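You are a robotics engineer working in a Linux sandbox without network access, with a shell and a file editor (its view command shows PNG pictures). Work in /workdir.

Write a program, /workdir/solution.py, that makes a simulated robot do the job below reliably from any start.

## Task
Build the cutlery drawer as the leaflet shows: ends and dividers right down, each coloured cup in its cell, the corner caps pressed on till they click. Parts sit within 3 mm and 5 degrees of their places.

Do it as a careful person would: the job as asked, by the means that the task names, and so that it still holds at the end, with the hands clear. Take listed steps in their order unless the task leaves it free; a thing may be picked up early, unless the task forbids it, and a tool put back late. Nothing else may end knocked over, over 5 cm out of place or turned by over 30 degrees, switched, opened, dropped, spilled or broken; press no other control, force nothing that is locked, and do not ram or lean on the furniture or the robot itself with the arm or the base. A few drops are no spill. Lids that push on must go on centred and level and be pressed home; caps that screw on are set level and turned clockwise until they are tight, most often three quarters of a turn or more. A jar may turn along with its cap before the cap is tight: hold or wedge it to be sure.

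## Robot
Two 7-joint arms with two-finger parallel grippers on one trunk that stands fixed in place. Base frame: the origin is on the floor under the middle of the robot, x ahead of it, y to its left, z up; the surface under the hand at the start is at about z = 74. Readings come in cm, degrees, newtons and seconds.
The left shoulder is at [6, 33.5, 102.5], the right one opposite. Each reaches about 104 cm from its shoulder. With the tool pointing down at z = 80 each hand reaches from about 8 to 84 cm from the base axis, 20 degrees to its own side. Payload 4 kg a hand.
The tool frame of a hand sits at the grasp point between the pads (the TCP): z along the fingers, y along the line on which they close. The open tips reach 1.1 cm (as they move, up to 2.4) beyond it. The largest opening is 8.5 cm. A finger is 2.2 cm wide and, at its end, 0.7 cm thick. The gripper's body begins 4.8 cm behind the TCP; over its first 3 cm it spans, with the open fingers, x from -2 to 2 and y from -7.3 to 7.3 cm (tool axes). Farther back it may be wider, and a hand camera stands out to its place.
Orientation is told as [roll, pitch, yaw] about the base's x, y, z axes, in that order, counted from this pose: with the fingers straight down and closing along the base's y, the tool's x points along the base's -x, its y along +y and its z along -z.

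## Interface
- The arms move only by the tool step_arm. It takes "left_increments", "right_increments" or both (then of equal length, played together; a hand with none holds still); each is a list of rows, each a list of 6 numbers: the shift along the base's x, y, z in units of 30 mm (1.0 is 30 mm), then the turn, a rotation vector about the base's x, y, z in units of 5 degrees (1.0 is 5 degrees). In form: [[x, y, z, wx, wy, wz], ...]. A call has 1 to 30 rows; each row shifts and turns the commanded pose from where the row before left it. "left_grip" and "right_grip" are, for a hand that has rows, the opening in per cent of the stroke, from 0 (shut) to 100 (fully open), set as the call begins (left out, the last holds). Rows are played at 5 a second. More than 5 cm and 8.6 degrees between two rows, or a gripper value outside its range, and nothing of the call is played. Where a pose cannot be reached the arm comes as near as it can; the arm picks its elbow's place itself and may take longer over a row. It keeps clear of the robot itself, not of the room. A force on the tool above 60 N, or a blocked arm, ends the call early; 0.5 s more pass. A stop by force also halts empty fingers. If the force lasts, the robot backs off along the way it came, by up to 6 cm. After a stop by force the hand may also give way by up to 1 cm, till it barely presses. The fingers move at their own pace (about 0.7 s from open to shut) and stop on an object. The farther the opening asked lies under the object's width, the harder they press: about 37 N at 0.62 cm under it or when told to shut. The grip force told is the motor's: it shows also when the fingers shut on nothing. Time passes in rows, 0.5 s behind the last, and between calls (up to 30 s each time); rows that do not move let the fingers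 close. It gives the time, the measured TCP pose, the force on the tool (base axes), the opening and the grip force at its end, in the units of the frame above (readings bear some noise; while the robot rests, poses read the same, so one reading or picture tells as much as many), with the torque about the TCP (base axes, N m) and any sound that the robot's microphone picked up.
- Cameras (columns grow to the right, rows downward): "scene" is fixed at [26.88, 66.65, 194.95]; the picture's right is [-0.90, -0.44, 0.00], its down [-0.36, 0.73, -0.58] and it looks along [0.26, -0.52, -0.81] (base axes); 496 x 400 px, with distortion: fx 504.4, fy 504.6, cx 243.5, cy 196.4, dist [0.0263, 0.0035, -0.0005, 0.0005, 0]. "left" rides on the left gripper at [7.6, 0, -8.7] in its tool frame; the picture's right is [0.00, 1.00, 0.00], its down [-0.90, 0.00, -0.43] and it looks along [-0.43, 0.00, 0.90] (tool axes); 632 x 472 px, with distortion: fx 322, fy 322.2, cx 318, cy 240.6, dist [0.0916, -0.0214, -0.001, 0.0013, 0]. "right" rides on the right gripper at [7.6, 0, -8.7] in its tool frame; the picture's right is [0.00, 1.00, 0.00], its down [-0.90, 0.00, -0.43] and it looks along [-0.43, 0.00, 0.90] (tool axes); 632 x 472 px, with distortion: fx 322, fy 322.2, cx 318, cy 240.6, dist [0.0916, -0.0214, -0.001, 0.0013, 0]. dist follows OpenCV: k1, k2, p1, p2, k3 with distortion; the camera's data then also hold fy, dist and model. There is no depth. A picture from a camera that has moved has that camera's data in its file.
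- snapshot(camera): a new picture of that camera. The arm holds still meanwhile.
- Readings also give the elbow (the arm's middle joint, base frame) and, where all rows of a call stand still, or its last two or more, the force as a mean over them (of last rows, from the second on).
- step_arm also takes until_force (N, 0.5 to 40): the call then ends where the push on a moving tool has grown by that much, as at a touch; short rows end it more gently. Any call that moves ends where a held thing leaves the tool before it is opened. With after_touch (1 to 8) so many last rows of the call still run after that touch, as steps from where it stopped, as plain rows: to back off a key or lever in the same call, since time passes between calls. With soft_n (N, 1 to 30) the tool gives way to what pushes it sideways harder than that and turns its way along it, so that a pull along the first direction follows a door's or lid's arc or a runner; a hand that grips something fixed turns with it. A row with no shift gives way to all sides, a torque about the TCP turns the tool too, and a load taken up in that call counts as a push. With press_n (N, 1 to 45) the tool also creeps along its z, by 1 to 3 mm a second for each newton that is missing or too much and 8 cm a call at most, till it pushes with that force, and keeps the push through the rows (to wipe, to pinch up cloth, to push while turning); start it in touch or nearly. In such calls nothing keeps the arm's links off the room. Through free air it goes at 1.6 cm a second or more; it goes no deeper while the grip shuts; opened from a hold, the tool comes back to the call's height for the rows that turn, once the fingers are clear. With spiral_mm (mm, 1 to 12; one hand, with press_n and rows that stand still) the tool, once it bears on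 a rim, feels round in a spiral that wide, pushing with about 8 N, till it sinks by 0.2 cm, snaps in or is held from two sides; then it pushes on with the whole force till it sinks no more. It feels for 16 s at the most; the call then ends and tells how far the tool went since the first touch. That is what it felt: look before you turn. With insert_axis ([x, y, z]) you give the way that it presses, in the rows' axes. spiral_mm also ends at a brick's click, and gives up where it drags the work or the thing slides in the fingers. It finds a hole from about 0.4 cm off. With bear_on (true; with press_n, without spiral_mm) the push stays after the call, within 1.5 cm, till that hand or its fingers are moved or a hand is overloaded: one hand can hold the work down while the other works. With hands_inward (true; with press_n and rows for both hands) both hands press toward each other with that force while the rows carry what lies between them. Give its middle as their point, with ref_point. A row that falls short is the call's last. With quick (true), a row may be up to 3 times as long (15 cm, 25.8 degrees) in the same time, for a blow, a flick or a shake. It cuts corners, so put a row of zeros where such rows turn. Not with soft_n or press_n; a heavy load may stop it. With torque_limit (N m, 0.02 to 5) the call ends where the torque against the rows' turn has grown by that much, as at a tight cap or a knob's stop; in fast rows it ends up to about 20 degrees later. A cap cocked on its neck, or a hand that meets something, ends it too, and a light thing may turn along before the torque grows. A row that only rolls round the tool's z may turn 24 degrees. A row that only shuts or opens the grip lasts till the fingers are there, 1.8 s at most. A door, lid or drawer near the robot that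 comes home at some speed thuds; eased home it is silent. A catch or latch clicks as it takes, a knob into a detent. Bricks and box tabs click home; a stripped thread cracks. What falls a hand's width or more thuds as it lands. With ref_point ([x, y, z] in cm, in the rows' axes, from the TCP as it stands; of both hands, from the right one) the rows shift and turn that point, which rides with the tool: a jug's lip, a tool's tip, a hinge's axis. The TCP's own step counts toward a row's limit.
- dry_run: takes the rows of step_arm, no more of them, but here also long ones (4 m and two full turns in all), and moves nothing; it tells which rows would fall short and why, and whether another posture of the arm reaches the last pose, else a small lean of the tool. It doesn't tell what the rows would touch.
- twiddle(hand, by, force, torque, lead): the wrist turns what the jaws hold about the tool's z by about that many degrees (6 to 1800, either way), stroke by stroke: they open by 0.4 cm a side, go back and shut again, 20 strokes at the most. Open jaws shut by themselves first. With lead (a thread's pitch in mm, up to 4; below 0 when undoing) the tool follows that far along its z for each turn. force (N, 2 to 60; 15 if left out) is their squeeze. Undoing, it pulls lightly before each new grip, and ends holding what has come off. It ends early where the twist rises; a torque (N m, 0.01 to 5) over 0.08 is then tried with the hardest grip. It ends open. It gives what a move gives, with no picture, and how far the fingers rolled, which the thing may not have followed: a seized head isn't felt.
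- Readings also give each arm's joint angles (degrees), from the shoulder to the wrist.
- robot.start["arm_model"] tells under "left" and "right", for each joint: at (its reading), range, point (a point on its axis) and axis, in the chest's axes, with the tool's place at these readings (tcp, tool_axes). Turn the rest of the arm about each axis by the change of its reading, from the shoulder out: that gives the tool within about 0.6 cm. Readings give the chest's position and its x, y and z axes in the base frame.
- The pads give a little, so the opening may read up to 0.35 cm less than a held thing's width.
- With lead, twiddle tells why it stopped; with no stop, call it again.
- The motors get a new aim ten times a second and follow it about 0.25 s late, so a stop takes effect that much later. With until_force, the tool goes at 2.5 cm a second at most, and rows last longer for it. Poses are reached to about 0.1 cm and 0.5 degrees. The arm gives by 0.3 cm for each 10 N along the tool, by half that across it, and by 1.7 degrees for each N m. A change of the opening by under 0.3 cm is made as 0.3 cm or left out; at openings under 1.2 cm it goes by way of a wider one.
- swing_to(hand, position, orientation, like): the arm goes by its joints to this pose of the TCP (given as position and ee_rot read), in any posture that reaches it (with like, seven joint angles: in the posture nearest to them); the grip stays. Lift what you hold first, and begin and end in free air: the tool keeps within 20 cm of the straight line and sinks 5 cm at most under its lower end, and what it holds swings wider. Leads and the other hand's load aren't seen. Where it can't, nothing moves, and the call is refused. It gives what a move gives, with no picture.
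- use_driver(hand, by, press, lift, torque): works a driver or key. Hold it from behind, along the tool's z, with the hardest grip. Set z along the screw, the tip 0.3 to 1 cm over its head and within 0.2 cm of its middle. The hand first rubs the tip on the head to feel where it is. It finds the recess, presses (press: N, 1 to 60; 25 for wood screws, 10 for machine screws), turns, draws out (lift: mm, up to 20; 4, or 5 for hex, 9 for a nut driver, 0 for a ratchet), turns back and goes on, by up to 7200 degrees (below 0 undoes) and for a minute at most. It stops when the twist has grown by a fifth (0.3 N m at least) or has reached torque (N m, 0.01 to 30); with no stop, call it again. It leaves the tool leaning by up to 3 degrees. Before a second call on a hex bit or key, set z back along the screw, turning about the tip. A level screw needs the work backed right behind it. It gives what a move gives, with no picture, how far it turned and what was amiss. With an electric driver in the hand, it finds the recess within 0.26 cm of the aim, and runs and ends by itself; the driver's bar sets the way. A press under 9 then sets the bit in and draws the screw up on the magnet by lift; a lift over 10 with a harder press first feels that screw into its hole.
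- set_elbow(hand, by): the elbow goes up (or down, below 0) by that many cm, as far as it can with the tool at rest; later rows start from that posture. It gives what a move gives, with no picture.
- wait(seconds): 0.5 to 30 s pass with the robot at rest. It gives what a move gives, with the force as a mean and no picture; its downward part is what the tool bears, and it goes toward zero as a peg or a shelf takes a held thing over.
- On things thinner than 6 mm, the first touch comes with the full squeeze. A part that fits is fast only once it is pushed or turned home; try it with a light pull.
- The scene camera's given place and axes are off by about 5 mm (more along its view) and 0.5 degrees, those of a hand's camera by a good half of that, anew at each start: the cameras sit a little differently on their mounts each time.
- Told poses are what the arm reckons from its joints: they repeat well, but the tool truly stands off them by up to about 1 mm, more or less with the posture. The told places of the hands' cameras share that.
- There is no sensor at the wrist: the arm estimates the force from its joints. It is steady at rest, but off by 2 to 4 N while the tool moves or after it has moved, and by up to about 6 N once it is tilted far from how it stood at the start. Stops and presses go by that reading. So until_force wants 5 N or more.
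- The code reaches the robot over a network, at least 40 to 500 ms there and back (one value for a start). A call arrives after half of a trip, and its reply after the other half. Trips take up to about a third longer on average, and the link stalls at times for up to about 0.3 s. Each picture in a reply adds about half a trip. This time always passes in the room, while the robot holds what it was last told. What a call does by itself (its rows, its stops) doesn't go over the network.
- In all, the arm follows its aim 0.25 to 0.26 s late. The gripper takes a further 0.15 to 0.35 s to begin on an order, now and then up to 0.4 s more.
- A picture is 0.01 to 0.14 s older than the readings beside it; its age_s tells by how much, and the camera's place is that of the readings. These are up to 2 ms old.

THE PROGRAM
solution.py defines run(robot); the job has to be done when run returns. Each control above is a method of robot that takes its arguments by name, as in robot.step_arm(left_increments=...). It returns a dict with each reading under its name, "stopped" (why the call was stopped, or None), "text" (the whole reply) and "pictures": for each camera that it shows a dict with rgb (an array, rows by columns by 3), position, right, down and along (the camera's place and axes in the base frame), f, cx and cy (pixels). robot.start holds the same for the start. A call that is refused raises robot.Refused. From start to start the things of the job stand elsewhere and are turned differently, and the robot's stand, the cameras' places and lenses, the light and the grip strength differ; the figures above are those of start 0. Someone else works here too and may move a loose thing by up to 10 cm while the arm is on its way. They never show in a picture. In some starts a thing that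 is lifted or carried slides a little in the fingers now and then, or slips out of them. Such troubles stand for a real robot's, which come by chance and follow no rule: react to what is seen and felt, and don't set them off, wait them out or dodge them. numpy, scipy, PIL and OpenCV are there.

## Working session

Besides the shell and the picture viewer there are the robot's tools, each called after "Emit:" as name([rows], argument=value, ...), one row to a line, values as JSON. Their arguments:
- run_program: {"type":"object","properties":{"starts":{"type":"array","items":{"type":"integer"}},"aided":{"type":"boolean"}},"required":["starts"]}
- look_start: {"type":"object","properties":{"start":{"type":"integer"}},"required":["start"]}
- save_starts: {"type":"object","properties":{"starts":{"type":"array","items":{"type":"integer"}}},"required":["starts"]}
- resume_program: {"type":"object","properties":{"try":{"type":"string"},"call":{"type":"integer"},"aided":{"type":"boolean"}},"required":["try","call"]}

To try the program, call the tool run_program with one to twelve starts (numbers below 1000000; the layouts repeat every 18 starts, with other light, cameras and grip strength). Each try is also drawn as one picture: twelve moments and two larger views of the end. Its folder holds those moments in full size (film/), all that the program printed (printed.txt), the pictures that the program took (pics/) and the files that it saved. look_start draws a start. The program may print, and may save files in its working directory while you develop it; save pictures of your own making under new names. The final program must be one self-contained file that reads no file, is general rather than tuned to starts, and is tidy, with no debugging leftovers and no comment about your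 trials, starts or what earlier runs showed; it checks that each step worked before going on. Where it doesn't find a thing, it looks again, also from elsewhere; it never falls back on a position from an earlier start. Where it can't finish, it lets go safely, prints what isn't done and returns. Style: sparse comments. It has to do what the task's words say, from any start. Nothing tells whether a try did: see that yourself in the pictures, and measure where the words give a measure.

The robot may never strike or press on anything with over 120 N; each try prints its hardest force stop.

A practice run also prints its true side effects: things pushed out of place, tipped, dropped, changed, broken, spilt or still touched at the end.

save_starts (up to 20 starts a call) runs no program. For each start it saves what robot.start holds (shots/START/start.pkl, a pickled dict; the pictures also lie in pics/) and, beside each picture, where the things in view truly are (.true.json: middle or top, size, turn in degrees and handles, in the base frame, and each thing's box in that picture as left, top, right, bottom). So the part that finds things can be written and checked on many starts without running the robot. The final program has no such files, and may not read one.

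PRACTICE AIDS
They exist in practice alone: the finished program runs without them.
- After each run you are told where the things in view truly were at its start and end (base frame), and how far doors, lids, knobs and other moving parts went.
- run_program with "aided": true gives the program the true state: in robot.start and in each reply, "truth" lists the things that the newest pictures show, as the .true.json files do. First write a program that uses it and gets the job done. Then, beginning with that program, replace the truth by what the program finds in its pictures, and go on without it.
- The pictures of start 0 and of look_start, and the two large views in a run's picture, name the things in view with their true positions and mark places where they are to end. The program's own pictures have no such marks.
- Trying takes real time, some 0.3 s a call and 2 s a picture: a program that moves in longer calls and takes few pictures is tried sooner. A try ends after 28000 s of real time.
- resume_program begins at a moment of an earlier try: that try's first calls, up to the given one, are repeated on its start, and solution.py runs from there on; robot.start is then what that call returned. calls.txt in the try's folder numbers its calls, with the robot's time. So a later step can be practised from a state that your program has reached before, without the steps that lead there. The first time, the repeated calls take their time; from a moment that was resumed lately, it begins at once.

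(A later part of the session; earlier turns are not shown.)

```bash
cd /workdir/dev; cat src/c_fit.py src/d_find.py
```

```text
# ---------------------------------------------------------------- edge fitting

MOUNT = pose((7.626, 0, -8.617), rot(Z * 90) @ rot(X * -25.5))
ON_TABLE = (1.0, 1.0, 0.02, 0.05, 0.05, 4.0)
ANYHOW = (1.0, 1.0, 1.0, 6.0, 6.0, 6.0)


class Thing:
    """A shape with a pose, and riders that move with it."""

    def __init__(self, name, kind, T=None, paint=None):
        self.name, self.kind, self.place, self.paint = name, kind, T, paint or kind
        self.shape, self.lost, self.riders, self.seat = SHAPES[kind], False, [], None
        self.loose, self.axes = ON_TABLE, np.eye(3)
        self.mishaps = []

    @contextlib.contextmanager
    def loosened(self, loose, axes=np.eye(3)):
        """Says how far a fit may shift and turn it, in these axes."""
        before, self.loose, self.axes = (self.loose, self.axes), loose, axes
        try:
            yield
        finally:
            self.loose, self.axes = before

    @property
    def T(self):
        return self.place

    @T.setter
    def T(self, T):
        self.place = T
        for rider in self.riders:
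            rider.T = T @ rider.seat


class Camera:
    """What a hand camera's mount is off by, and how far its edges bleed into the dark (px)."""

    def __init__(self):
        self.error = np.zeros(7)
        self.table_tone = np.array([0.17, -0.3, 4.8])


def edge_field(logs, full):
    """Sharp edges, one from `full` on, times the cosine and sine of twice their direction."""
    dx, dy = cv2.Sobel(logs, cv2.CV_32F, 1, 0, scale=1 / 8), cv2.Sobel(logs, cv2.CV_32F, 0, 1, scale=1 / 8)
    field = np.dstack([(dy * dy - dx * dx).sum(2), -2 * (dx * dy).sum(2)])
    power = np.linalg.norm(field, axis=2) + 1e-9
    ridge = np.sqrt(power) - 0.9 * cv2.GaussianBlur(np.sqrt(power), (0, 0), 1.3)
    return field * (np.clip(ridge / full, 0, 1) / power)[..., None]


class View:
    def __init__(self, picture, camera, width):
        self.picture, self.camera, self.width = picture, camera, width
        self.image = picture["rgb"].astype(np.float32)
        axes = Rotation.from_matrix(np.stack([picture[k] for k in ("right", "down", "along")], 1)).as_matrix()
        self.tool = pose(picture["position"], axes) @ inv(MOUNT)
        self.error = np.zeros(6)
        self.sway = (0.03, 0.04)
        self.blockers = []

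    @property
    def eye(self):
        return moved(self.tool, self.error) @ moved(MOUNT, self.camera.error[:6])

    def logs(self):
        return np.log(cv2.GaussianBlur(self.image, (0, 0), 0.8) + 8)

    def tones(self):
        red, green, blue = self.logs.transpose(2, 0, 1)
        return np.dstack([red - green, blue - green, self.logs.mean(2)])

    def edges(self):
        return edge_field(self.logs, 0.025)

    def clear(self):
        """One where the camera's own hand is out of the way."""
        p, (rows, columns) = self.picture, self.image.shape[:2]
        u, v = np.meshgrid(np.linspace(0, columns, 80), np.linspace(0, rows, 60))
        far = apply(MOUNT, np.c_[(u.ravel() - p["cx"]) / p["f"], (v.ravel() - p["cy"]) / p["f"], np.ones(u.size)] * 30)
        hidden = hand_shape(round(self.width, 1), False).hides(far, MOUNT[:3, 3], 0.25).reshape(u.shape)
        return cv2.resize(1 - hidden.astype(np.float32), (columns, rows))

    def sample(self, layer, points):
        """A layer's values at the points, and whether they are in view."""
        uv, inside = self.project(points)
        flat = uv.reshape(-1, uv.shape[-2], 2).astype(np.float32)
        values = cv2.remap(layer, flat, None, cv2.INTER_LINEAR, borderMode=cv2.BORDER_REPLICATE)
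        clear = cv2.remap(self.clear, flat, None, cv2.INTER_LINEAR).reshape(inside.shape) > 0.9
        return values.reshape(inside.shape + layer.shape[2:]), inside & clear

    def scale(self, points):
        """Pixels to a centimetre at the points."""
        return self.picture["f"] / np.linalg.norm(points - self.eye[:3, 3], axis=1)

    def pixels(self, local):
        p = self.picture
        depth = np.maximum(local[..., 2], 0.5)
        x, y = local[..., 0] / depth, local[..., 1] / depth
        r2 = np.minimum(x * x + y * y, 2.0)
        k1, k2, p1, p2, k3 = p["dist"]
        scale = 1 + r2 * (k1 + r2 * (k2 + r2 * k3))
        return np.stack([p["f"] * (x * scale + 2 * p1 * x * y + p2 * (r2 + 2 * x * x)) + p["cx"],
                         p["fy"] * (y * scale + 2 * p2 * x * y + p1 * (r2 + 2 * y * y)) + p["cy"]], -1)

    def project(self, points, border=5):
        local = apply(inv(self.eye), points)
        uv = self.pixels(local)
        size = np.array(self.image.shape[1::-1])
        return uv, (local[..., 2] > 3) & (uv > border).all(-1) & (uv < size - 1 - border).all(-1)

    def visible(self, points, things, own=None):
        eye = self.eye[:3, 3]
        keep = np.flatnonzero(self.project(points)[1])
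        solids = [(t.shape, t.T, -0.03 if t is own else 0.1) for t in things] + self.blockers
        solids.append((hand_shape(round(self.width, 1), False), moved(self.tool, self.error), 0.06))
        for shape, T, pad in solids:
            back = inv(T)
            keep = keep[~shape.hides(apply(back, points[keep]), apply(back, eye), pad)]
        return keep

    def edge_offsets(self, uv, normals, reach):
        """Distance along each normal to the strongest edge nearby, its strength and its sign."""
        far = np.ceil(reach.max()) + 1.5
        steps = np.arange(-far, far + 0.01, 0.5)
        along = np.stack([-normals[:, 1], normals[:, 0]], 1)
        profile = 0
        for aside in (-1.2, 0, 1.2):
            at = ((uv + along * aside)[:, None] + normals[:, None] * steps[:, None]).astype(np.float32)
            profile = profile + cv2.remap(self.image, at, None, cv2.INTER_CUBIC, borderMode=cv2.BORDER_REPLICATE) / 3
        slope = (profile[:, 4:] + profile[:, 3:-1] - profile[:, 1:-3] - profile[:, :-4]) / 2
        g = np.linalg.norm(slope, axis=2)
        peaks = (g[:, 1:-1] >= g[:, :-2]) & (g[:, 1:-1] > g[:, 2:])
        spread = (steps[3:-3] / reach[:, None]) ** 2
        score = peaks * g[:, 1:-1] * np.exp(-spread) * (spread <= 1)
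        row, best = np.arange(len(uv)), score.argmax(1) + 1
        a, b, c = g[row, best - 1], g[row, best], g[row, best + 1]
        offset = steps[best + 2] + np.clip(0.25 * (a - c) / np.minimum(a - 2 * b + c, -1e-6), -0.5, 0.5)
        strength = b * (score.max(1) > 0) * 140 / (60 + profile[row, best + 2].mean(1))
        return offset, strength, np.sign(slope[row, best].sum(1))


def outline(view, thing, things, inner=0.9):
    """The edge points of a thing that a view should show, with their directions and weights."""
    shape, T = thing.shape, thing.T
    points, dirs = apply(T, shape.points), shape.dirs @ T[:3, :3].T
    normals = shape.normals @ T[:3, :3].T
    sight = view.eye[:3, 3] - points
    sight /= np.linalg.norm(sight, axis=1, keepdims=True)
    facing = np.einsum("nij,nj->ni", normals, sight)
    is_post = ~normals[:, 1].any(1)
    out = normals.sum(1)
    side = np.cross(dirs, sight)
    foreshortening = np.linalg.norm(side, axis=1)
    side /= np.maximum(foreshortening, 1e-6)[:, None]
    side *= np.where(np.where(is_post, shape.normals[:, 0, 2], (side * out).sum(1)) < 0, -1, 1)[:, None]
    silhouette = (facing.min(1) < 0) | is_post
    bulge = np.where(silhouette[:, None], side, out * 0.707)
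    solid = points + np.where(is_post[:, None], bulge * shape.radii[:, None], 0)
    points = points + (bulge - np.where(is_post[:, None], 0, out)) * shape.radii[:, None]
    weights = shape.weights * np.where(silhouette, np.where(np.abs(facing).min(1) < 0.1, 0.6, 1.0), inner)
    usable = ((facing.max(1) > 0.06) | is_post) & (foreshortening > 0.25) & (silhouette | (facing.min(1) > 0.15))
    if thing.kind == "pads":
        return points, dirs, shape.weights
    keep = np.flatnonzero(usable)
    keep = keep[view.visible(solid[keep], things, thing)]
    return points[keep], dirs[keep], weights[keep]


def outlines(view, thing, things, inner=0.9, without=()):
    """The same for a thing together with its riders."""
    parts = [thing] + [rider for rider in thing.riders if rider not in without]
    return map(np.concatenate, zip(*(outline(view, part, things, inner) for part in parts)))


def edge_gains(view, points, dirs):
    """Where edge points show, their normals there, and how far they move along these as the points shift."""
    eye = view.eye
    local = apply(inv(eye), points)
    uv = view.pixels(local)
    along = unit(view.pixels(local + 0.01 * dirs @ eye[:3, :3]) - uv)
    normals = np.stack([-along[:, 1], along[:, 0]], 1)
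    gain = np.stack([((view.pixels(local + 1e-3 * a) - uv) * normals).sum(1) * 1e3 for a in np.eye(3)], 1)
    return uv, normals, gain @ eye[:3, :3].T


def edge_terms(view, points, dirs, reach):
    uv, normals, gain = edge_gains(view, points, dirs)
    offset, strength, sign = view.edge_offsets(uv, normals, reach)
    return gain, offset + view.camera.error[6] * sign, strength, sign


def motion_terms(gain, points, T, axes):
    return np.c_[gain @ axes, np.radians(np.cross(points - T[:3, 3], gain)) @ axes]


def insight(view, thing, scene):
    """The information on a thing's pose that a view would give."""
    points, dirs, weights = outline(view, thing, scene, 0.2)
    J = motion_terms(edge_gains(view, points, dirs)[2], points, thing.T, thing.axes)
    return J.T @ (J * weights[:, None]) / 2


def doubt(information, thing):
    """How far off a thing's corners may be with that much information."""
    J = motion_terms(np.tile(np.eye(3), (8, 1)), np.repeat(apply(thing.T, thing.shape.corners), 3, 0), thing.T, thing.axes)
    return np.sqrt(np.trace(J @ np.linalg.solve(information + np.diag(np.power(thing.loose, -2.0)), J.T)) / 8)


def fit(views, free, scene=(), reaches=(5, 4, 3, 2, 2), calibrate=False, steady=False):
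    """Moves the free things (and the views a little) till their edges lie on those of the pictures."""
    scene = list(free) + [t for t in scene if t not in free]
    priors = [t.T for t in free]
    cameras = list(dict.fromkeys(v.camera for v in views)) if calibrate else []
    pads = Thing("pads", "pads")
    first_view = 6 * len(free)
    first_camera = first_view + 6 * len(views)
    size = first_camera + 7 * len(cameras)
    for reach in reaches:
        state = np.concatenate([(gap(T0, t.T).reshape(2, 3) @ t.axes).ravel() for t, T0 in zip(free, priors)]
                               + [v.error * (not steady) for v in views] + [c.error for c in cameras])
        stiffness = np.concatenate([t.loose for t in free] + [np.repeat(v.sway, 3) for v in views]
                                   + [np.full(7, 0.3)] * len(cameras)) ** -2.0
        H, b = np.diag(stiffness), -stiffness * state
        for j, view in enumerate(views):
            tool = pads.T = moved(view.tool, view.error)
            for i, thing in enumerate(list(free) + [pads] * (calibrate and view.width > 8.4)):
                points, dirs, weights = outlines(view, thing, scene, 0.2, free)
                if len(points) < 4:
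                    continue
                pixels = 2 + (reach - 2) * np.clip(view.scale(points) / 7, 1, 1 if thing is pads else 3)
                gain, offset, strength, sign = edge_terms(view, points, dirs, pixels)
                w = np.clip((strength - 8) / 25, 0, 1) * weights / (1 + (offset / (0.35 * pixels)) ** 2) ** 2 * 2
                terms, slots = [], []
                if thing is not pads:
                    terms += [motion_terms(gain, points, thing.T, thing.axes), -motion_terms(gain, points, tool, np.eye(3))]
                    slots += [6 * i + np.arange(6), first_view + 6 * j + np.arange(6)]
                if calibrate:
                    terms += [-motion_terms(gain, points, view.eye, tool[:3, :3]), -sign[:, None]]
                    slots.append(first_camera + 7 * cameras.index(view.camera) + np.arange(7))
                J, slots = np.hstack(terms), np.concatenate(slots)
                H[np.ix_(slots, slots)] += J.T @ (J * w[:, None])
                b[slots] += J.T @ (w * offset)
        step = np.linalg.solve(H, b)
        for i, thing in enumerate(free):
            thing.T = moved(thing.T, (step[6 * i:6 * i + 6].reshape(2, 3) @ thing.axes.T).ravel())
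        for j, view in enumerate(views):
            view.error = view.error + step[first_view + 6 * j:][:6] * (not steady)
        for k, camera in enumerate(cameras):
            camera.error = camera.error + step[first_camera + 7 * k:][:7]


def find_pads(view):
    """A first guess of a camera's place on its mount, from where it sees the open fingers."""
    shape = SHAPES["pads"]
    grey = cv2.GaussianBlur(np.log(view.image.mean(2) + 15), (0, 0), 1.2)
    slope = np.dstack([cv2.Sobel(grey, cv2.CV_32F, 1, 0), cv2.Sobel(grey, cv2.CV_32F, 0, 1)])
    local = apply(inv(MOUNT), shape.points)
    along = view.pixels(local + 0.01 * shape.dirs @ MOUNT[:3, :3]) - view.pixels(local)
    normals = np.stack([-along[:, 1], along[:, 0]], 1) / np.linalg.norm(along, axis=1, keepdims=True)
    offsets = np.array(list(itertools.product(np.linspace(-0.7, 0.7, 29), repeat=3)))
    uv = view.pixels(local - (offsets @ MOUNT[:3, :3])[:, None]).astype(np.float32)
    score = np.minimum(np.abs((cv2.remap(slope, uv, None, cv2.INTER_LINEAR) * normals).sum(2)), 1.0).mean(1)
    view.camera.error[:3] = offsets[np.argmax(score - 0.05 * (offsets ** 2).sum(1))]


# ---------------------------------------------------------------- finding things

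# log(R/G), log(B/G) and log brightness against the table's: the range of each
PAINTS = {"shell": ((-0.2, -0.1), (0.16, 0.28), (0.0, 1.0)), "leaflet": ((-0.2, -0.08), (0.14, 0.34), (0.45, 1.5)),
          "front": ((-0.32, -0.1), (-0.03, 0.14), (-1.0, 0.7)), "back": ((-0.07, 0.03), (-0.12, 0.1), (-0.6, 0.9)),
          "cross": ((0.09, 0.33), (-0.3, 0.03), (-1.5, 0.1)), "long": ((0.09, 0.33), (-0.3, 0.03), (-1.5, 0.1)),
          "cap": ((-0.24, -0.08), (0.16, 0.4), (-1.5, 0.0)), "red": ((0.38, 1.2), (-0.1, 0.3), (-1.6, 0.3)),
          "yellow": ((0.0, 0.2), (-1.6, -0.35), (-1.2, 0.5)), "teal": ((-1.4, -0.42), (0.1, 0.35), (-1.6, 0.3))}
HALF_TURN = turn(z=180)
ONE_WAY = ("shell", "front", "back", "long")
ENOUGH = {"shell": 0.42, "cap": 0.62, "long": 0.58, "cross": 0.58, "back": 0.6}
CELL = 0.4
CUPS = ("teal", "yellow", "red")


def likeness(tones, paint):
    low, high = np.array(PAINTS[paint], np.float32).T
    outside = np.maximum(np.maximum(low - tones, tones - high), 0) / np.float32([0.045, 0.06, 0.2])
    return np.exp(-(outside ** 2).sum(-1))


def painted(view, paint, points):
    tones, inside = view.sample(view.tones, points)
    return likeness(tones - view.camera.table_tone.astype(np.float32), paint), inside


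def learn_table(views):
    spots = np.stack(np.meshgrid(np.arange(42, 85, 1.5), np.arange(-50, 45, 1.5), TABLE), -1).reshape(-1, 3)
    for camera in {view.camera for view in views}:
< truncated lines 302-335 >
...2.convexHull(footprint), (0, 0, 0))
    return field


def from_above(thing, rest):
    """The level edges, their directions and the coloured spots that show from above."""
    shape, eye = thing.shape, apply(inv(rest), Z * 1000)
    level = (np.abs(shape.dirs @ rest[2, :3]) < 0.3) & ((shape.normals @ rest[2, :3]).max(1) > 0.4) & (shape.weights > 0.35)
    level &= ~shape.hides(shape.points, eye, -0.03)
    spots = DABS[thing.kind][~shape.hides(DABS[thing.kind], eye, -0.03)]
    spots = spots[~SOLIDS[thing.kind].hides(spots + rest[2, :3] * 0.05, eye, 0.01)]
    return apply(rest, shape.points[level]), shape.dirs[level] @ rest[:3, :3].T, apply(rest, spots)


def proposals(views, thing, rests, known, area, count):
    """The poses, level like one of the rests, whose outline and colour the views agree on best."""
    xs, ys = np.arange(*area[0], CELL / 2), np.arange(*area[1], CELL / 2)
    fields, found = {}, []
    for rest in rests:
        points, dirs, spots = from_above(thing, rest)
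        centre = apply(rest, thing.shape.middle) * (1, 1, 0)
        radius = np.linalg.norm((np.r_[points, spots] - centre)[:, :2], axis=1).max()
        half, top = int(radius / CELL) + 2, round(np.r_[points, spots][:, 2].max() * 4) / 4
        best, best_yaw = np.full((len(ys[::2]), len(xs[::2])), -9.0, np.float32), np.zeros((len(ys[::2]), len(xs[::2])))
        for yaw in np.arange(0, 360 if thing.kind == "front" and tilt_of(rest) else 180, min(45, np.degrees(0.7 / radius))):
            R = rot(Z * yaw)
            twice = 2 * np.arctan2(*(dirs @ R.T)[:, 1::-1].T)
            score = np.zeros_like(best)
            for layer, at, values in ((0, points, np.cos(twice)), (1, points, np.sin(twice)), (2, spots, np.full(len(spots), 0.4))):
                levels = top - np.round((top - at[:, 2]) / 1.5) * 1.5
                cells = np.round((at - centre) @ R.T / CELL + half).astype(int)[:, 1::-1]
                for level in np.unique(levels):
                    if level not in fields:
                        fields[level] = cast(views, thing.paint, np.stack(np.meshgrid(xs, ys, level), -1)[:, :, 0], known)
                    kernel = np.zeros((2 * half + 1,) * 2, np.float32)
                    np.add.at(kernel, tuple(cells[levels == level].T), values[levels == level] / len(at))
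                    score += cv2.filter2D(fields[level][..., layer], -1, kernel, borderType=cv2.BORDER_CONSTANT)
            best_yaw[score > best], best = yaw, np.maximum(score, best)
        peaks = np.argwhere(best == cv2.dilate(best, np.ones((7, 7))))
        found += [(best[i, j], standing(xs[2 * j], ys[2 * i], best_yaw[i, j], 0) @ shift(*-centre) @ rest)
                  for i, j in peaks[np.argsort(-best[tuple(peaks.T)])[:count]]]
    found.sort(key=lambda f: -f[0])
    if DEBUG: print("   peaks", thing.name, np.array([f[0] for f in found[:count]]))  # dbg
    return [T for _, T in found[:count]]


def showing(view, thing, scene):
    """The spots of a thing whose colour a view can check."""
    spots = apply(thing.T, DABS[thing.kind]) if thing.kind in DABS and not thing.riders else np.zeros((0, 3))
    return spots[view.visible(spots, scene, thing)]


def feel_around(views, thing, scene, frame, steps, cell=0.2):
    """Takes that of the steps, in the frame's axes, by which the thing meets the most edges and its colour."""
    motions = np.tile(np.eye(4), (len(steps), 1, 1))
    motions[:, :3, :3], motions[:, :3, 3] = Rotation.from_rotvec(steps[:, 3:], degrees=True).as_matrix(), steps[:, :3]
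    motions = frame @ motions @ inv(frame)
    scene = [thing] + [t for t in scene if t is not thing]

    def spread(points):
        return points @ motions[:, :3, :3].transpose(0, 2, 1) + motions[:, None, :3, 3]

    corners = apply(thing.T, thing.shape.corners)
    score = -0.01 * ((spread(corners) - corners) ** 2).sum(2).mean(1) / cell ** 2
    for view in views:
        points, dirs, weights = outlines(view, thing, scene)
        spots = showing(view, thing, scene)
        if len(points):
            groups = [np.flatnonzero(np.abs(dirs @ thing.T[:3, :3]).argmax(1) == axis) for axis in range(3)]
            some = np.concatenate([group[::len(group) // 45 + 1] for group in groups])
            points, dirs, weights = points[some], dirs[some], weights[some]
            along = view.project(points + 0.01 * dirs)[0] - view.project(points)[0]
            twice = 2 * np.arctan2(along[:, 1], along[:, 0])
            blur = 0.45 * cell * np.median(view.scale(points))
            field, inside = view.sample(cv2.GaussianBlur(view.edges, (0, 0), blur) * np.hypot(blur, 0.7), spread(points))
            score = score + ((field[..., 0] * np.cos(twice) + field[..., 1] * np.sin(twice)) * inside) @ weights
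        if len(spots):
            score = score + 0.3 * weights.sum() * painted(view, thing.paint, spread(spots[::len(spots) // 30 + 1]))[0].mean(1)
    thing.T = motions[score.argmax()] @ thing.T


def steps_within(thing, spans):
    """A grid of shifts and turns."""
    steps = np.repeat((0.2, np.degrees(0.26 / np.linalg.norm(thing.shape.corners[:, :2], axis=1).max())), 3)
    return np.array(list(itertools.product(*(np.arange(-int(s / d), int(s / d) + 1) * d for s, d in zip(spans, steps)))))


def grope(views, thing, scene, cells=(0.8, 0.8, 0.55, 0.4, 0.4, 0.28, 0.2)):
    """Homes in on a thing that may lie anyhow, by ever smaller steps in all six ways."""
    half = (thing.shape.hi - thing.shape.lo) / 2
    spread = np.r_[1, 1, 1, np.degrees(1 / np.sqrt((half ** 2).sum() - half ** 2))]
    random = np.random.default_rng(0)
    for cell in np.array(cells) * min(1, half.max() / 2):
        steps = random.normal(size=(500, 6)) * (random.random((500, 6)) < 0.6) * spread * cell * 1.5
        feel_around(views, thing, scene, thing.T @ pose(thing.shape.middle), steps, max(cell, 0.15))
    with thing.loosened(ANYHOW):
        fit(views, [thing], scene, (5, 4, 3, 2), steady=True)


def follow_knocks(views, things, spot):
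    """Finds anew the things near a spot where something fell; those that are gone count as lost."""
    for thing in things:
        if thing.kind in EDGES and thing.seat is None and clearance(spot, [thing], 9) < 9:
            (votes, mark), before = evidence(views, thing, things), thing.T
            if mark < 0.75 and len(views) and sum(len(outline(v, thing, things)[0]) for v in views) > len(thing.shape.points) / 2:
                grope(views, thing, things, (0.55, 0.4, 0.28, 0.2))
                better, mark_now = evidence(views, thing, things)
                if better < votes + 10:
                    thing.T = before
                thing.lost = bool(max(mark, mark_now) < 0.45)


def evidence(views, thing, scene):
    """Edge points met less edge points missed, and a mark of up to one for edges and colour together."""
    scene = [thing] + [t for t in scene if t is not thing]
    met, expected, colours = 0.0, 0.0, []
    for view in views:
        points, dirs, weights = outlines(view, thing, scene)
        if len(points):
            slack = 0.85 + 0.05 * view.scale(points)
            _, offset, strength, _ = edge_terms(view, points, dirs, slack + 1)
            met += (weights * np.clip((strength - 6) / 8, 0, 1) * (np.abs(offset) < slack)).sum()
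            expected += weights.sum()
        spots = showing(view, thing, scene)
        colours += list(painted(view, thing.paint, spots)[0]) if len(spots) else []
    return 2 * met - expected, met / (expected + 2) * min(1, np.mean(colours or [1.0]) / 0.55)


def set_errors(views, errors):
    for view, error in zip(views, errors):
        view.error = error


def track(views, thing, scene, frame=None, spans=None, also=(), steady=True):
    """Fits a thing from where it was, from the best poses nearby and from those in `also`; gives its mark."""
    if frame is None:
        size = np.abs(thing.shape.corners - thing.shape.middle).max(0)[:2]
        frame = standing(*apply(thing.T, thing.shape.middle)[:2], yaw_of(thing.T))
        spans = (*np.clip(size / 10, 0.8, 1.6), 0, 0, 0, 0 if thing.kind == "cap" else 35 / size.max())
    starts = [(thing.T, None), (thing.T, views)] + [(thing.T, views[:1])] * (not steady) + [(T, views) for T in also]
    errors, tried = [view.error for view in views], []
    for thing.T, searched in starts:
        set_errors(views, errors)
        if searched:
            feel_around(searched, thing, scene, frame, steps_within(thing, spans))
        fit(views, [thing], scene, (4, 3, 2) if steady else (5, 4, 3, 2), steady=steady)
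        votes, mark = evidence(views, thing, scene)
        tried.append((votes - (3 + 0.03 * abs(votes)) * bool(searched), mark, thing.T, [view.error for view in views]))
    _, mark, thing.T, errors = max(tried, key=lambda t: t[0])
    set_errors(views, errors)
    return mark


def flips(thing):
    """The poses in which a thing has much the same outline, turned round and turned over."""
    centre = pose((-2.3, 0, 4.6) if thing.kind == "front" else thing.shape.middle)
    turns = (X * 90, X * -90, Y * 90, Y * -90, X * 180) if thing.kind == "cup" else (Z * 180, X * 180, Y * 180)
    return [thing.T @ centre @ turn(*vec) @ inv(centre) for vec in turns]


def gaping(views, thing, scene):
    """From -1 to 1: whether it is dark where the thing's opening should be."""
    rim, within = (apply(thing.T, points) for points in MOUTHS[thing.kind])
    outward = (within[0] - apply(thing.T, thing.shape.middle)) @ thing.T[:3, 2] * thing.T[:3, 2]
    seeing = [v for v in views if len(v.visible(within, scene)) > 5
              and (v.eye[:3, 3] - within[0]) @ outward > 0.3 * norm(outward) * norm(v.eye[:3, 3] - within[0])]
    shades = [np.median(v.sample(v.tones, rim)[0][:, 2] - v.sample(v.tones, within)[0][:, 2]) for v in seeing]
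    if DEBUG: print("      shades", np.array(shades))  # dbg
    return np.clip(np.mean(shades or [0.15]) / 0.15 - 1, -1, 1)


def cap_rests(thing):
    """The ways in which a cap may lie where it is: upright, upside down or on its side."""
    centre = apply(thing.T, thing.shape.middle)
    support = max(0.0, centre[2] - TABLE - 0.85)
    rests = [resting(thing, roll, support * (support > 0.45)) for roll in (0, 180, 90)]
    rests += [turn(z=yaw) @ rests[2] for yaw in range(30, 360, 30)]
    return [shift(*(centre - apply(T, thing.shape.middle))[:2]) @ T for T in rests]


def find(views, thing, rests, known, area, count=6, fallen=False):
    """Puts the thing where the views show it best; gives its mark, or zero if that is not good enough."""
    tried, enough = [(0.0, thing.T)], ENOUGH.get(thing.kind, 0.5)

    def judge():
        points = apply(thing.T, thing.shape.skin)
        room = min(clearance(points, known, 1), points[:, 2].min() - TABLE)
        mark = evidence(views, thing, known)[1] * (-0.25 - 0.2 * fallen < room < 0.6)
        tried.append((mark * (1 + 0.15 * (gaping(views, thing, known) if fallen and thing.kind in MOUTHS else 0)), thing.T))
        if DEBUG: print("     ", apply(thing.T, thing.shape.middle), np.round([yaw_of(thing.T), tilt_of(thing.T), mark, room, tried[-1][0]], 2))  # dbg
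        return mark

    for thing.T in proposals(views, thing, rests, known, area, count):
        seeing = sorted(views, key=lambda v: -len(outline(v, thing, known)[0]))[:6]
        if fallen:
            grope(seeing, thing, known)
        else:
            track(seeing, thing, known, also=flips(thing)[:1] * (thing.kind in ONE_WAY))
        if judge() > (0.85 if fallen else enough + 0.1):
            break
    mark, thing.T = max(tried, key=lambda t: t[0])
    if fallen and mark:
        seeing = sorted(views, key=lambda v: -len(outline(v, thing, known)[0]))[:6]
        del tried[1:]
        for thing.T in cap_rests(thing) if thing.kind == "cap" else [thing.T] + flips(thing):
            if thing.kind == "cap":
                with thing.loosened((1, 1, 0.1, 0.05, 0.05, 20)):
                    track(seeing, thing, known, pose(apply(thing.T, thing.shape.middle)), (0.4, 0.4, 0, 0, 0, 15))
            else:
                grope(seeing, thing, known, (0.55, 0.4, 0.28, 0.2))
            judge()
        mark, thing.T = max(tried, key=lambda t: t[0])
    thing.score = mark  # dbg
    thing.lost = bool(mark < enough)
    return mark * (not thing.lost)


def find_stand(views, stand, dividers, known):
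    """A stand has its two slots under its dividers."""
    poses = [standing(*apply(d.T, Y * side)[:2], yaw_of(d.T)) for d in dividers for side in (2.25, -2.25)]
    votes = [evidence(views, stand, known)[0] + 200 * sum(norm(T[:3, 3] - stand.T[:3, 3]) < 1.5 for T in poses) for stand.T in poses]
    stand.T = poses[int(np.argmax(votes))]


def find_leaflet(views, leaflet, shell):
    """Lays the sheet's outline round the white that leans behind the shell."""
    whites = []
    for view in views:
        white = likeness(view.tones - view.camera.table_tone.astype(np.float32), "leaflet")
        white = (cv2.morphologyEx(white, cv2.MORPH_CLOSE, np.ones((5, 5))) - 0.4) * (view.clear > 0.9)
        hull = cv2.convexHull(view.project(apply(shell.T, shell.shape.corners))[0].astype(np.int32))
        whites.append(cv2.resize(cv2.fillConvexPoly(white, hull, 0), None, fx=0.5, fy=0.5, interpolation=cv2.INTER_AREA))
    corners = leaflet.shape.corners[[0, 4, 5, 1, 0]]
    border = np.vstack([np.linspace(a, b, 20) for a, b in zip(corners, corners[1:])])

    def cost(p):
        leaflet.T, total = standing(*p[:3]) @ turn(x=-p[3]), (p[3] - 25) ** 2 + (p[2] + 90) ** 2
        for view, white in zip(views, whites):
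            local = apply(inv(view.eye), apply(leaflet.T, border))
            local[:, 2] = np.maximum(local[:, 2], np.abs(local[:, :2]).max(1) / 1.5)
            polygon = np.round(view.pixels(local) * 8).astype(np.int32)
            total -= (cv2.fillPoly(np.zeros(white.shape, np.uint8), [polygon], 255, cv2.LINE_AA, 4) * white).sum() / 255
        return total

    best = np.r_[shell.T[:2, 3] + (18, 0), -90, 25]
    for size in (1, 0.5, 0.25):
        simplex = np.r_[[best], best + np.diag([4, 5, 6, 6]) * size]
        best = minimize(cost, best, method="Nelder-Mead", options=dict(initial_simplex=simplex, xatol=0.05, fatol=2)).x
    cost(best)
    with leaflet.loosened((1, 1, 0.2, 3, 0.2, 3), leaflet.T[:3, :3]):
        fit(views, [leaflet], [shell], (5, 4, 3, 2), steady=True)


def read_plan(views, leaflet, scene):
    """The cups' colours in the leaflet's view from above, from its top cell down."""
    cells = [apply(leaflet.T, dabs((14.6, 15.3, 0, 0, z - 0.4, z + 0.4))) for z in (6.2, 4.55, 2.9)]
    seeing = [v for v in views if all(len(v.visible(cell, scene, leaflet)) == len(cell) for cell in cells)]
    if not seeing:
        return None
    hues = [np.mean([v.sample(v.tones, cell)[0].mean(0) - v.camera.table_tone for v in seeing], 0)[:2] for cell in cells]
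    return min(itertools.permutations(CUPS),
               key=lambda order: sum(norm(hue - np.mean(PAINTS[paint][:2], 1)) for hue, paint in zip(hues, order)))
```

```bash
cd /workdir/dev; sed -n 26,66p src/d_find.py; cat src/e_arms.py
```

```text
def learn_table(views):
    spots = np.stack(np.meshgrid(np.arange(42, 85, 1.5), np.arange(-50, 45, 1.5), TABLE), -1).reshape(-1, 3)
    for camera in {view.camera for view in views}:
        samples = [view.sample(view.tones, spots) for view in views if view.camera is camera]
        camera.table_tone = np.median(np.vstack([tones[inside] for tones, inside in samples]), 0)


def resting(thing, roll, support=0.0):
    """The thing rolled about its length and laid on something that high."""
    T = turn(y=roll) if thing.kind in ("back", "front") else turn(x=roll)
    low = apply(T, np.r_[thing.shape.skin, thing.shape.points])[:, 2].min()
    return shift(z=TABLE + support - low) @ T


def tumbles(thing, supports):
    """The ways in which a thing may lie after a fall."""
    rolls = {"front": (0, 90, -58, -127, 20, -20, 55, -90, 180), "cup": (0, 90, 180), "cap": (0, 90, 180)}
    return [resting(thing, roll, support) for roll in rolls.get(thing.kind, range(0, 180, 30)) for support in supports]


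def cast(views, paint, grid, known):
    """The edges and the colour that the views agree on in a level grid, less those of the known things."""
    total, weight = np.zeros(grid.shape, np.float32), np.zeros(grid.shape[:2], np.float32)
    for view in views:
        logs, inside = view.sample(view.logs, grid)
        inside = cv2.erode(inside.astype(np.float32), np.ones((3, 3)))
        total[..., :2] += edge_field(logs, 0.04) * inside[..., None]
        total[::2, ::2, 2] += painted(view, paint, grid[::2, ::2])[0] * inside[::2, ::2] * 4
        weight += inside
    field = cv2.GaussianBlur(total / (np.maximum(weight, 1.5) + 0.5)[..., None], (0, 0), 1.1)[::2, ::2].copy()
    for thing in known:
        hollow = thing.kind == "shell" or "stand" in thing.kind
        for box in thing.shape.boxes if hollow else [np.c_[thing.shape.lo, thing.shape.hi]]:
            corners = apply(thing.T, list(itertools.product(*box))) - grid[0, 0]
            if corners[:, 2].max() > -0.3 + hollow * 0.6 and corners[:, 2].min() < 0:
                footprint = np.round(corners[:, :2] / CELL).astype(np.int32)
                cv2.fillConvexPoly(field, cv2.convexHull(footprint), (0, 0, 0))
    return field


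# ---------------------------------------------------------------- the arms

SHOULDER = {"left": np.array([6.0, 33.5, 102.5]), "right": np.array([6.0, -33.5, 102.5])}
SIDE = {"left": 1, "right": -1}
UPPER_ARM, FOREARM, WRIST, STRETCH, OPEN = 42.08, 31.43, 30.95, 72.6, 8.5
PARKING = np.array([30, 58, 106])
HAND_BALLS = np.array([(0, 3, -1, 3), (0, -3, -1, 3), (0, 3, -6, 4), (0, -3, -6, 4), (0, 0, -11, 5.5), (7.5, 0, -10, 4),
                       (-5, 0, -10, 3.5), (0, 0, -18, 5.5), (6, 0, -16, 4.5), (0, 0, -25, 5.5), (0, 0, -31, 6.5)])
# extra height, a bow toward the robot, and whether the tool stands upright on the way
DETOURS = ((0, 0, 0), (0, 0, 1), (4, 0, 0), (0, 10, 0), (4, 8, 1), (9, 0, 0), (5, 10, 0), (9, 0, 1), (15, 0, 0), (11, 12, 1),
           (5, 22, 0), (5, 22, 1), (21, 8, 0), (17, 20, 1))


class Trouble(Exception):
    pass


def tool_pose(p, twist=0.0, swing=(0, 0, 0)):
    return pose(p, rot(swing) @ rot(Z * twist) @ DOWN)


def twist_and_swing(T):
    axis = np.array([T[1, 2], -T[0, 2], 0.0])
    swing = axis / max(norm(axis), 1e-9) * np.degrees(np.arccos(np.clip(-T[2, 2], -1, 1)))
    return yaw_of(rot(-swing) @ T[:3, :3] @ DOWN), swing


def viewing(target, heading, elevation, distance, roll=0.0, pan=0.0):
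    """The tool pose whose camera has the target just clear of the fingers."""
    R = rot(Z * heading) @ rot(Y * (elevation - 64.5)) @ DOWN @ MOUNT[:3, :3] @ rot(Z * roll)
    return pose(np.asarray(target) + distance * (0.17 * R[:, 1] - R[:, 2]), R @ rot(Y * pan)) @ inv(MOUNT)


def raised(T, height):
    return shift(z=height) @ T


def posture(hand, T):
    """With the elbow up: the shoulder-wrist distance, the wrist's bend, its roll from the stop, and the elbow."""
    span = T[..., :3, 3] - WRIST * T[..., :3, 2] - SHOULDER[hand]
    length = np.linalg.norm(span, axis=-1, keepdims=True)
    along = np.clip((UPPER_ARM ** 2 - FOREARM ** 2 + length ** 2) / (2 * length), 0, UPPER_ARM - 0.1)
    elbow = span * along / length + unit(Z - span * span[..., 2:] / length ** 2) * np.sqrt(UPPER_ARM ** 2 - along ** 2)
    x, y, z = np.einsum("...i,...ij->j...", unit(elbow - span), T[..., :3, :3])
    return length[..., 0], np.degrees(np.arctan2(np.hypot(x, y), -z)), np.degrees(np.arctan2(y, x)) % 360, SHOULDER[hand] + elbow


def strain(hand, T):
    """How awkward poses are for an arm; infinite where they are out of reach."""
    length, bend, roll, _ = posture(hand, T)
    spare = 180 - abs(roll - 180)
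    cost = sum(np.maximum(0, excess) ** 2 for excess in ((length - 68) / 3, (35 - bend) / 12, (70 - spare) / 35))
    return np.where((26 < length) & (length < STRETCH) & (10 < bend) & (bend < 112) & (spare > 16), cost, np.inf)


def within_reach(hand, T):
    span = T[:3, 3] - WRIST * T[:3, 2] - SHOULDER[hand]
    excess = norm(span[:2]) - np.sqrt(max(STRETCH ** 2 - span[2] ** 2, 0))
    return shift(*(-span[:2] / norm(span[:2]) * max(excess, 0))) @ T


def balls(hand, T, elbow=None):
    """An arm as spheres: x, y, z and radius."""
    elbow = posture(hand, T)[3] if elbow is None else elbow
    links = np.r_[np.linspace(T[:3, 3] - WRIST * T[:3, 2], elbow, 5)[1:], np.linspace(elbow, SHOULDER[hand], 5)[1:]]
    return np.r_[np.c_[apply(T, HAND_BALLS[:, :3]), HAND_BALLS[:, 3]], np.c_[links, np.full(len(links), 6.0)]]


def ball_gap(A, B):
    return (np.linalg.norm(A[:, None, :3] - B[:, :3], axis=2) - A[:, 3:] - B[:, 3]).min()


def clearance(points, things, most=3.0):
    """The least distance of the points from the things, if under `most`."""
    for thing in things:
        shape, corners = thing.shape, apply(thing.T, thing.shape.corners)
        near = points[points[:, 2] < corners[:, 2].max() + most]
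        near = apply(inv(thing.T), near[((near > corners.min(0) - most) & (near < corners.max(0) + most)).all(1)])
        near = near[((near > shape.lo - most) & (near < shape.hi + most)).all(1)]
        if len(near):
            most = min(most, shape.distance(near).min())
        if most <= 0:
            break
    return most


def cells(points):
    """Where points lie on a map of the table, a centimetre to the cell."""
    return tuple(np.clip(np.round(points[..., axis] + 100).astype(int), 0, 229) for axis in (0, 1))


def terrain(things):
    heights = np.full((230, 230), TABLE, np.float32)
    for thing in things:
        points = apply(thing.T, thing.shape.skin)
        np.maximum.at(heights, cells(points), points[:, 2])
    return heights


def arched(heights):
    """The lowest arch over the heights."""
    steps = np.arange(len(heights))
    piers = [0]
    while piers[-1] < steps[-1]:
        at = piers[-1]
        piers.append(at + 1 + np.argmax((heights[at + 1:] - heights[at]) / (steps[at + 1:] - at)))
    return np.interp(steps, piers, heights[piers])


def between(A, B, step, angle=8.0):
    change = gap(A, B)
    count = int(max(norm(change[:3]) / step, norm(change[3:]) / angle)) + 1
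    return [moved(A, change * (i + 1) / count) for i in range(count)]


def rows_of(poses):
    return [(gap(A, B) / (3, 3, 3, 5, 5, 5)).tolist() for A, B in zip(poses, poses[1:])]


class Arm:
    """One arm, its camera and what it holds. Every move starts from the measured pose."""

    def __init__(self, robot, hand, things):
        self.robot, self.hand, self.things = robot, hand, things
        self.camera, self.mate, self.last_view, self.heard = Camera(), None, None, ""
        self.load, self.grasp, self.hold, self.squeezed = None, None, None, OPEN
        self.read(robot.start)

    def read(self, reply):
        hand = self.hand
        turned = Rotation.from_euler("xyz", reply[hand + "_ee_rot"], degrees=True).as_matrix()
        self.put(pose(reply[hand + "_position"], turned @ DOWN))
        self.width = reply[hand + "_width"]
        self.force = np.array(reply[hand + "_contact_force"])
        self.roll = 180 - SIDE[hand] * reply[hand + "_joint angles"][6]
        self.elbow = np.array(reply[hand + "_elbow"])
        self.heard += str(reply.get("heard", ""))
        self.clock = reply["clock"]  # dbg

    def put(self, T):
        self.T = T
        if self.load:
            self.load.T = T @ inv(self.hold)

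    @contextlib.contextmanager
    def supposed_at(self, T):
        before = self.T
        self.put(T)
        try:
            yield
        finally:
            self.put(before)

    def slack(self):
        """How far the load may have shifted and turned in the fingers."""
        if self.load.kind == "cap":
            return self.load.loosened((0.05, 0.05, 0.3, 1.0, 1.0, 0.1))
        return self.load.loosened((0.3, 0.08, 0.3, 0.6, 2.2, 0.6), self.T[:3, :3])

    def take(self, thing, grasp):
        self.load, self.grasp, self.hold = thing, grasp, grasp.T

    def drop(self):
        """Notes that the load has gone from the fingers."""
        thing, self.load = self.load, None
        thing.lost = True
        dbg("    dropped at", thing.T[:3, 3])  # dbg
        raise Trouble(f"the {thing.name} slipped out")

    def play(self, poses, width=None, **options):
        """Runs through the poses; tells whether something stopped the arm."""
        rows = rows_of([self.T] + poses)
        if width is not None:
            options[self.hand + "_grip"] = float(np.clip(width / OPEN * 100, 0, 100))
        for first in range(0, len(rows), 30):
            try:
                reply = self.robot.step_arm(**{self.hand + "_increments": rows[first:first + 30]}, **options)
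            except self.robot.Refused as refusal:
                raise Trouble(f"a move was refused: {refusal}") from None
            self.read(reply)
            self.mate.read(reply)
            if reply["stopped"] or "heard" in reply: dbg("   ", self.hand, reply["clock"], str(reply["stopped"]).replace("the force on the tool changed by as much as was asked; the commanded pose now lies on the row's line, as far along as the tool got", "force")[:170], reply.get("heard", ""), self.force, self.width)  # dbg
            for arm in (self, self.mate):
                if arm.load and (arm.width < arm.squeezed - 0.3 or arm is self and "left the tool" in str(reply["stopped"])):
                    arm.drop()
            if reply["stopped"]:
                return True
            if norm(gap(self.T, poses[min(first + 30, len(rows)) - 1])[:3]) > 3:
                dbg("    short", [l for l in reply["text"].split("\n") if "row" in l], reply[self.hand + "_joint angles"])  # dbg
                return True
        return False

    def line(self, goal, step=2.0, rest=1, **options):
        return self.play(between(self.T, goal, step) + [goal] * rest, **options)

    def grip(self, width):
        self.play([self.T] * 2, width)
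        self.squeezed = self.width

    def look(self):
        picture = self.robot.snapshot(camera=self.hand)["pictures"][self.hand]
        view = View(picture, self.camera, self.width)
        view.blockers = [(hand_shape(round(self.mate.width, 1)), self.mate.T, 0.3)]
        if self.last_view and norm(gap(self.last_view.tool, view.tool)) < 0.3:
            view.error = self.last_view.error
        self.last_view = view
        self.put(view.tool)
        dump(self)  # dbg
        return view

    def imagine(self, T):
        view = copy.copy(self.last_view)
        view.tool, view.error, view.width = T, np.zeros(6), self.width if self.load else OPEN
        view.blockers = [(hand_shape(round(self.mate.width, 1)), self.mate.T, 0.3)]
        return view

    def obstacles(self):
        return [t for t in self.things if t is not self.load and not t.lost]

    def apart(self, poses):
        """How near the arm and its load come to the other arm."""
        mate = balls(self.mate.hand, self.mate.T, self.mate.elbow)
        load = apply(inv(self.hold), self.load.shape.skin[::20]) if self.load else np.zeros((1, 3))
        return min(ball_gap(np.r_[balls(self.hand, T), np.c_[apply(T, load), np.zeros(len(load))]], mate) for T in poses)

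    def skin(self, width):
        """Points on the hand and its load, in the tool's axes."""
        hand = hand_shape(round(width, 1)).skin
        return np.r_[hand, apply(inv(self.hold), self.load.shape.skin[::2])] if self.load else hand

    def room(self, poses, width):
        """How near the hand and its load come to the things and the table."""
        skin = self.skin(width)
        points = np.vstack([apply(T, skin) for T in poses])
        return min(clearance(points, self.obstacles()), points[:, 2].min() - TABLE)

    def can_follow(self, poses):
        some = poses[::-1][::len(poses) // 30 + 1][::-1]
        try:
            return "short" not in self.robot.dry_run(**{self.hand + "_increments": rows_of([self.T] + some)})["text"]
        except self.robot.Refused:
            return False

    def route(self, goal, width):
        """Up, across and down, a load as low as is safe, with the wrist turning the way its stop allows."""
        (twist, swing), (last_twist, last_swing) = twist_and_swing(self.T), twist_and_swing(goal)
        spin = last_twist - twist
        spin += 360 * round((posture(self.hand, goal)[2] - self.roll - spin) / 360)
        start, end, skin = self.T[:3, 3], goal[:3, 3], self.skin(width)
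        near_things = min(self.room([self.T], width), self.room([goal], width), 1.3) - 0.3
        near_mate = min(self.apart([self.T, goal]) - 0.3, 3)
        floor = cv2.dilate(terrain(self.obstacles()), cv2.getStructuringElement(cv2.MORPH_ELLIPSE, (7, 7)))
        floor = floor + 1.8 if self.load else np.maximum(floor + 2.5, TABLE + 9)
        pace, twirl = (2.2, 4.4) if self.load else (4.4, 8.0)
        for lift, inward, upright in DETOURS:
            turning = abs(spin) + (norm(swing) + norm(last_swing) if upright else norm(last_swing - swing))
            count = int(max((norm(end - start) + 2 * inward) / pace, turning / twirl)) + 2
            across = [within_reach(self.hand, tool_pose(start + (end - start) * s - X * inward * np.sin(np.pi * s), twist + spin * s,
                                                        (swing + (last_swing - swing) * s) * (1 - upright * np.sin(np.pi * s))))
                      for s in np.linspace(0, 1, count + 1)]
            lifts = arched(np.array([max(lift, (floor[cells(p)] - p[:, 2]).max()) for p in (apply(T, skin) for T in across)]))
            across = [within_reach(self.hand, raised(T, height)) for T, height in zip(across, lifts)]
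            up, down = between(self.T, across[0], min(pace, 3)), between(across[-1], goal, min(pace, 3))
            across = [T for A, B in zip(across, across[1:]) for T in between(A, B, 4.8, 8.5)]
            path = up + up[-1:] * int(lifts[0] > 0.5) + across + across[-1:] * int(lifts[-1] > 0.5) + down
            if self.apart(path) > near_mate and self.room(path, width) > near_things:
                if self.can_follow(path):
                    return path
                dbg("    cannot follow", self.hand, lift, inward, upright)  # dbg
        return None

    def follow(self, path, width=None):
        """Goes along a route; tells whether the hand got there."""
        stopped = self.play(path + path[-1:], width)
        if stopped and not self.load:
            self.line(self.T @ shift(z=-2))
        miss = gap(self.T, path[-1])
        if norm(miss[:3]) > 1.0 or norm(miss[3:]) > 3: dbg("    travel miss", self.hand, miss, self.roll, posture(self.hand, path[-1])[:3])  # dbg
        return not stopped and norm(miss[:3]) < 1.0 and norm(miss[3:]) < 3

    def visit(self, goal):
        """Tries once to get the open hand to a pose."""
        path = strain(self.hand, goal) < np.inf and self.apart([goal]) > 3 and self.room([goal], OPEN) > 2 and self.route(goal, OPEN)
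        return bool(path) and self.follow(path, OPEN)

    def travel(self, goal, width=None):
        for _ in range(3):
            if not self.mate.load and self.apart([goal]) < 4:
                self.mate.park()
            path = self.route(goal, max(self.width, width or 0))
            if path and self.follow(path, width):
                return
            if not path and not self.mate.load and not self.mate.parked():
                self.mate.park()
            elif not path and not self.parked() and not self.load:
                self.park()
            elif not path:
                break
        raise Trouble(f"the {self.hand} hand has no free way")

    def parked(self):
        return norm(self.T[:3, 3] - PARKING * (1, SIDE[self.hand], 1)) < 2

    def park(self):
        """Takes an empty hand out of the way."""
        for _ in range(3):
            if not self.parked() and not self.load:
                goal = tool_pose(PARKING * (1, SIDE[self.hand], 1), 45 * SIDE[self.hand] + np.clip(self.roll, 70, 290))
                back = between(self.T, self.T @ shift(z=-6), 3)
                path = self.route(goal, self.width) or self.apart(back) > min(1, self.apart([self.T]) - 0.3) and back
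                if path:
                    self.follow(path)
```

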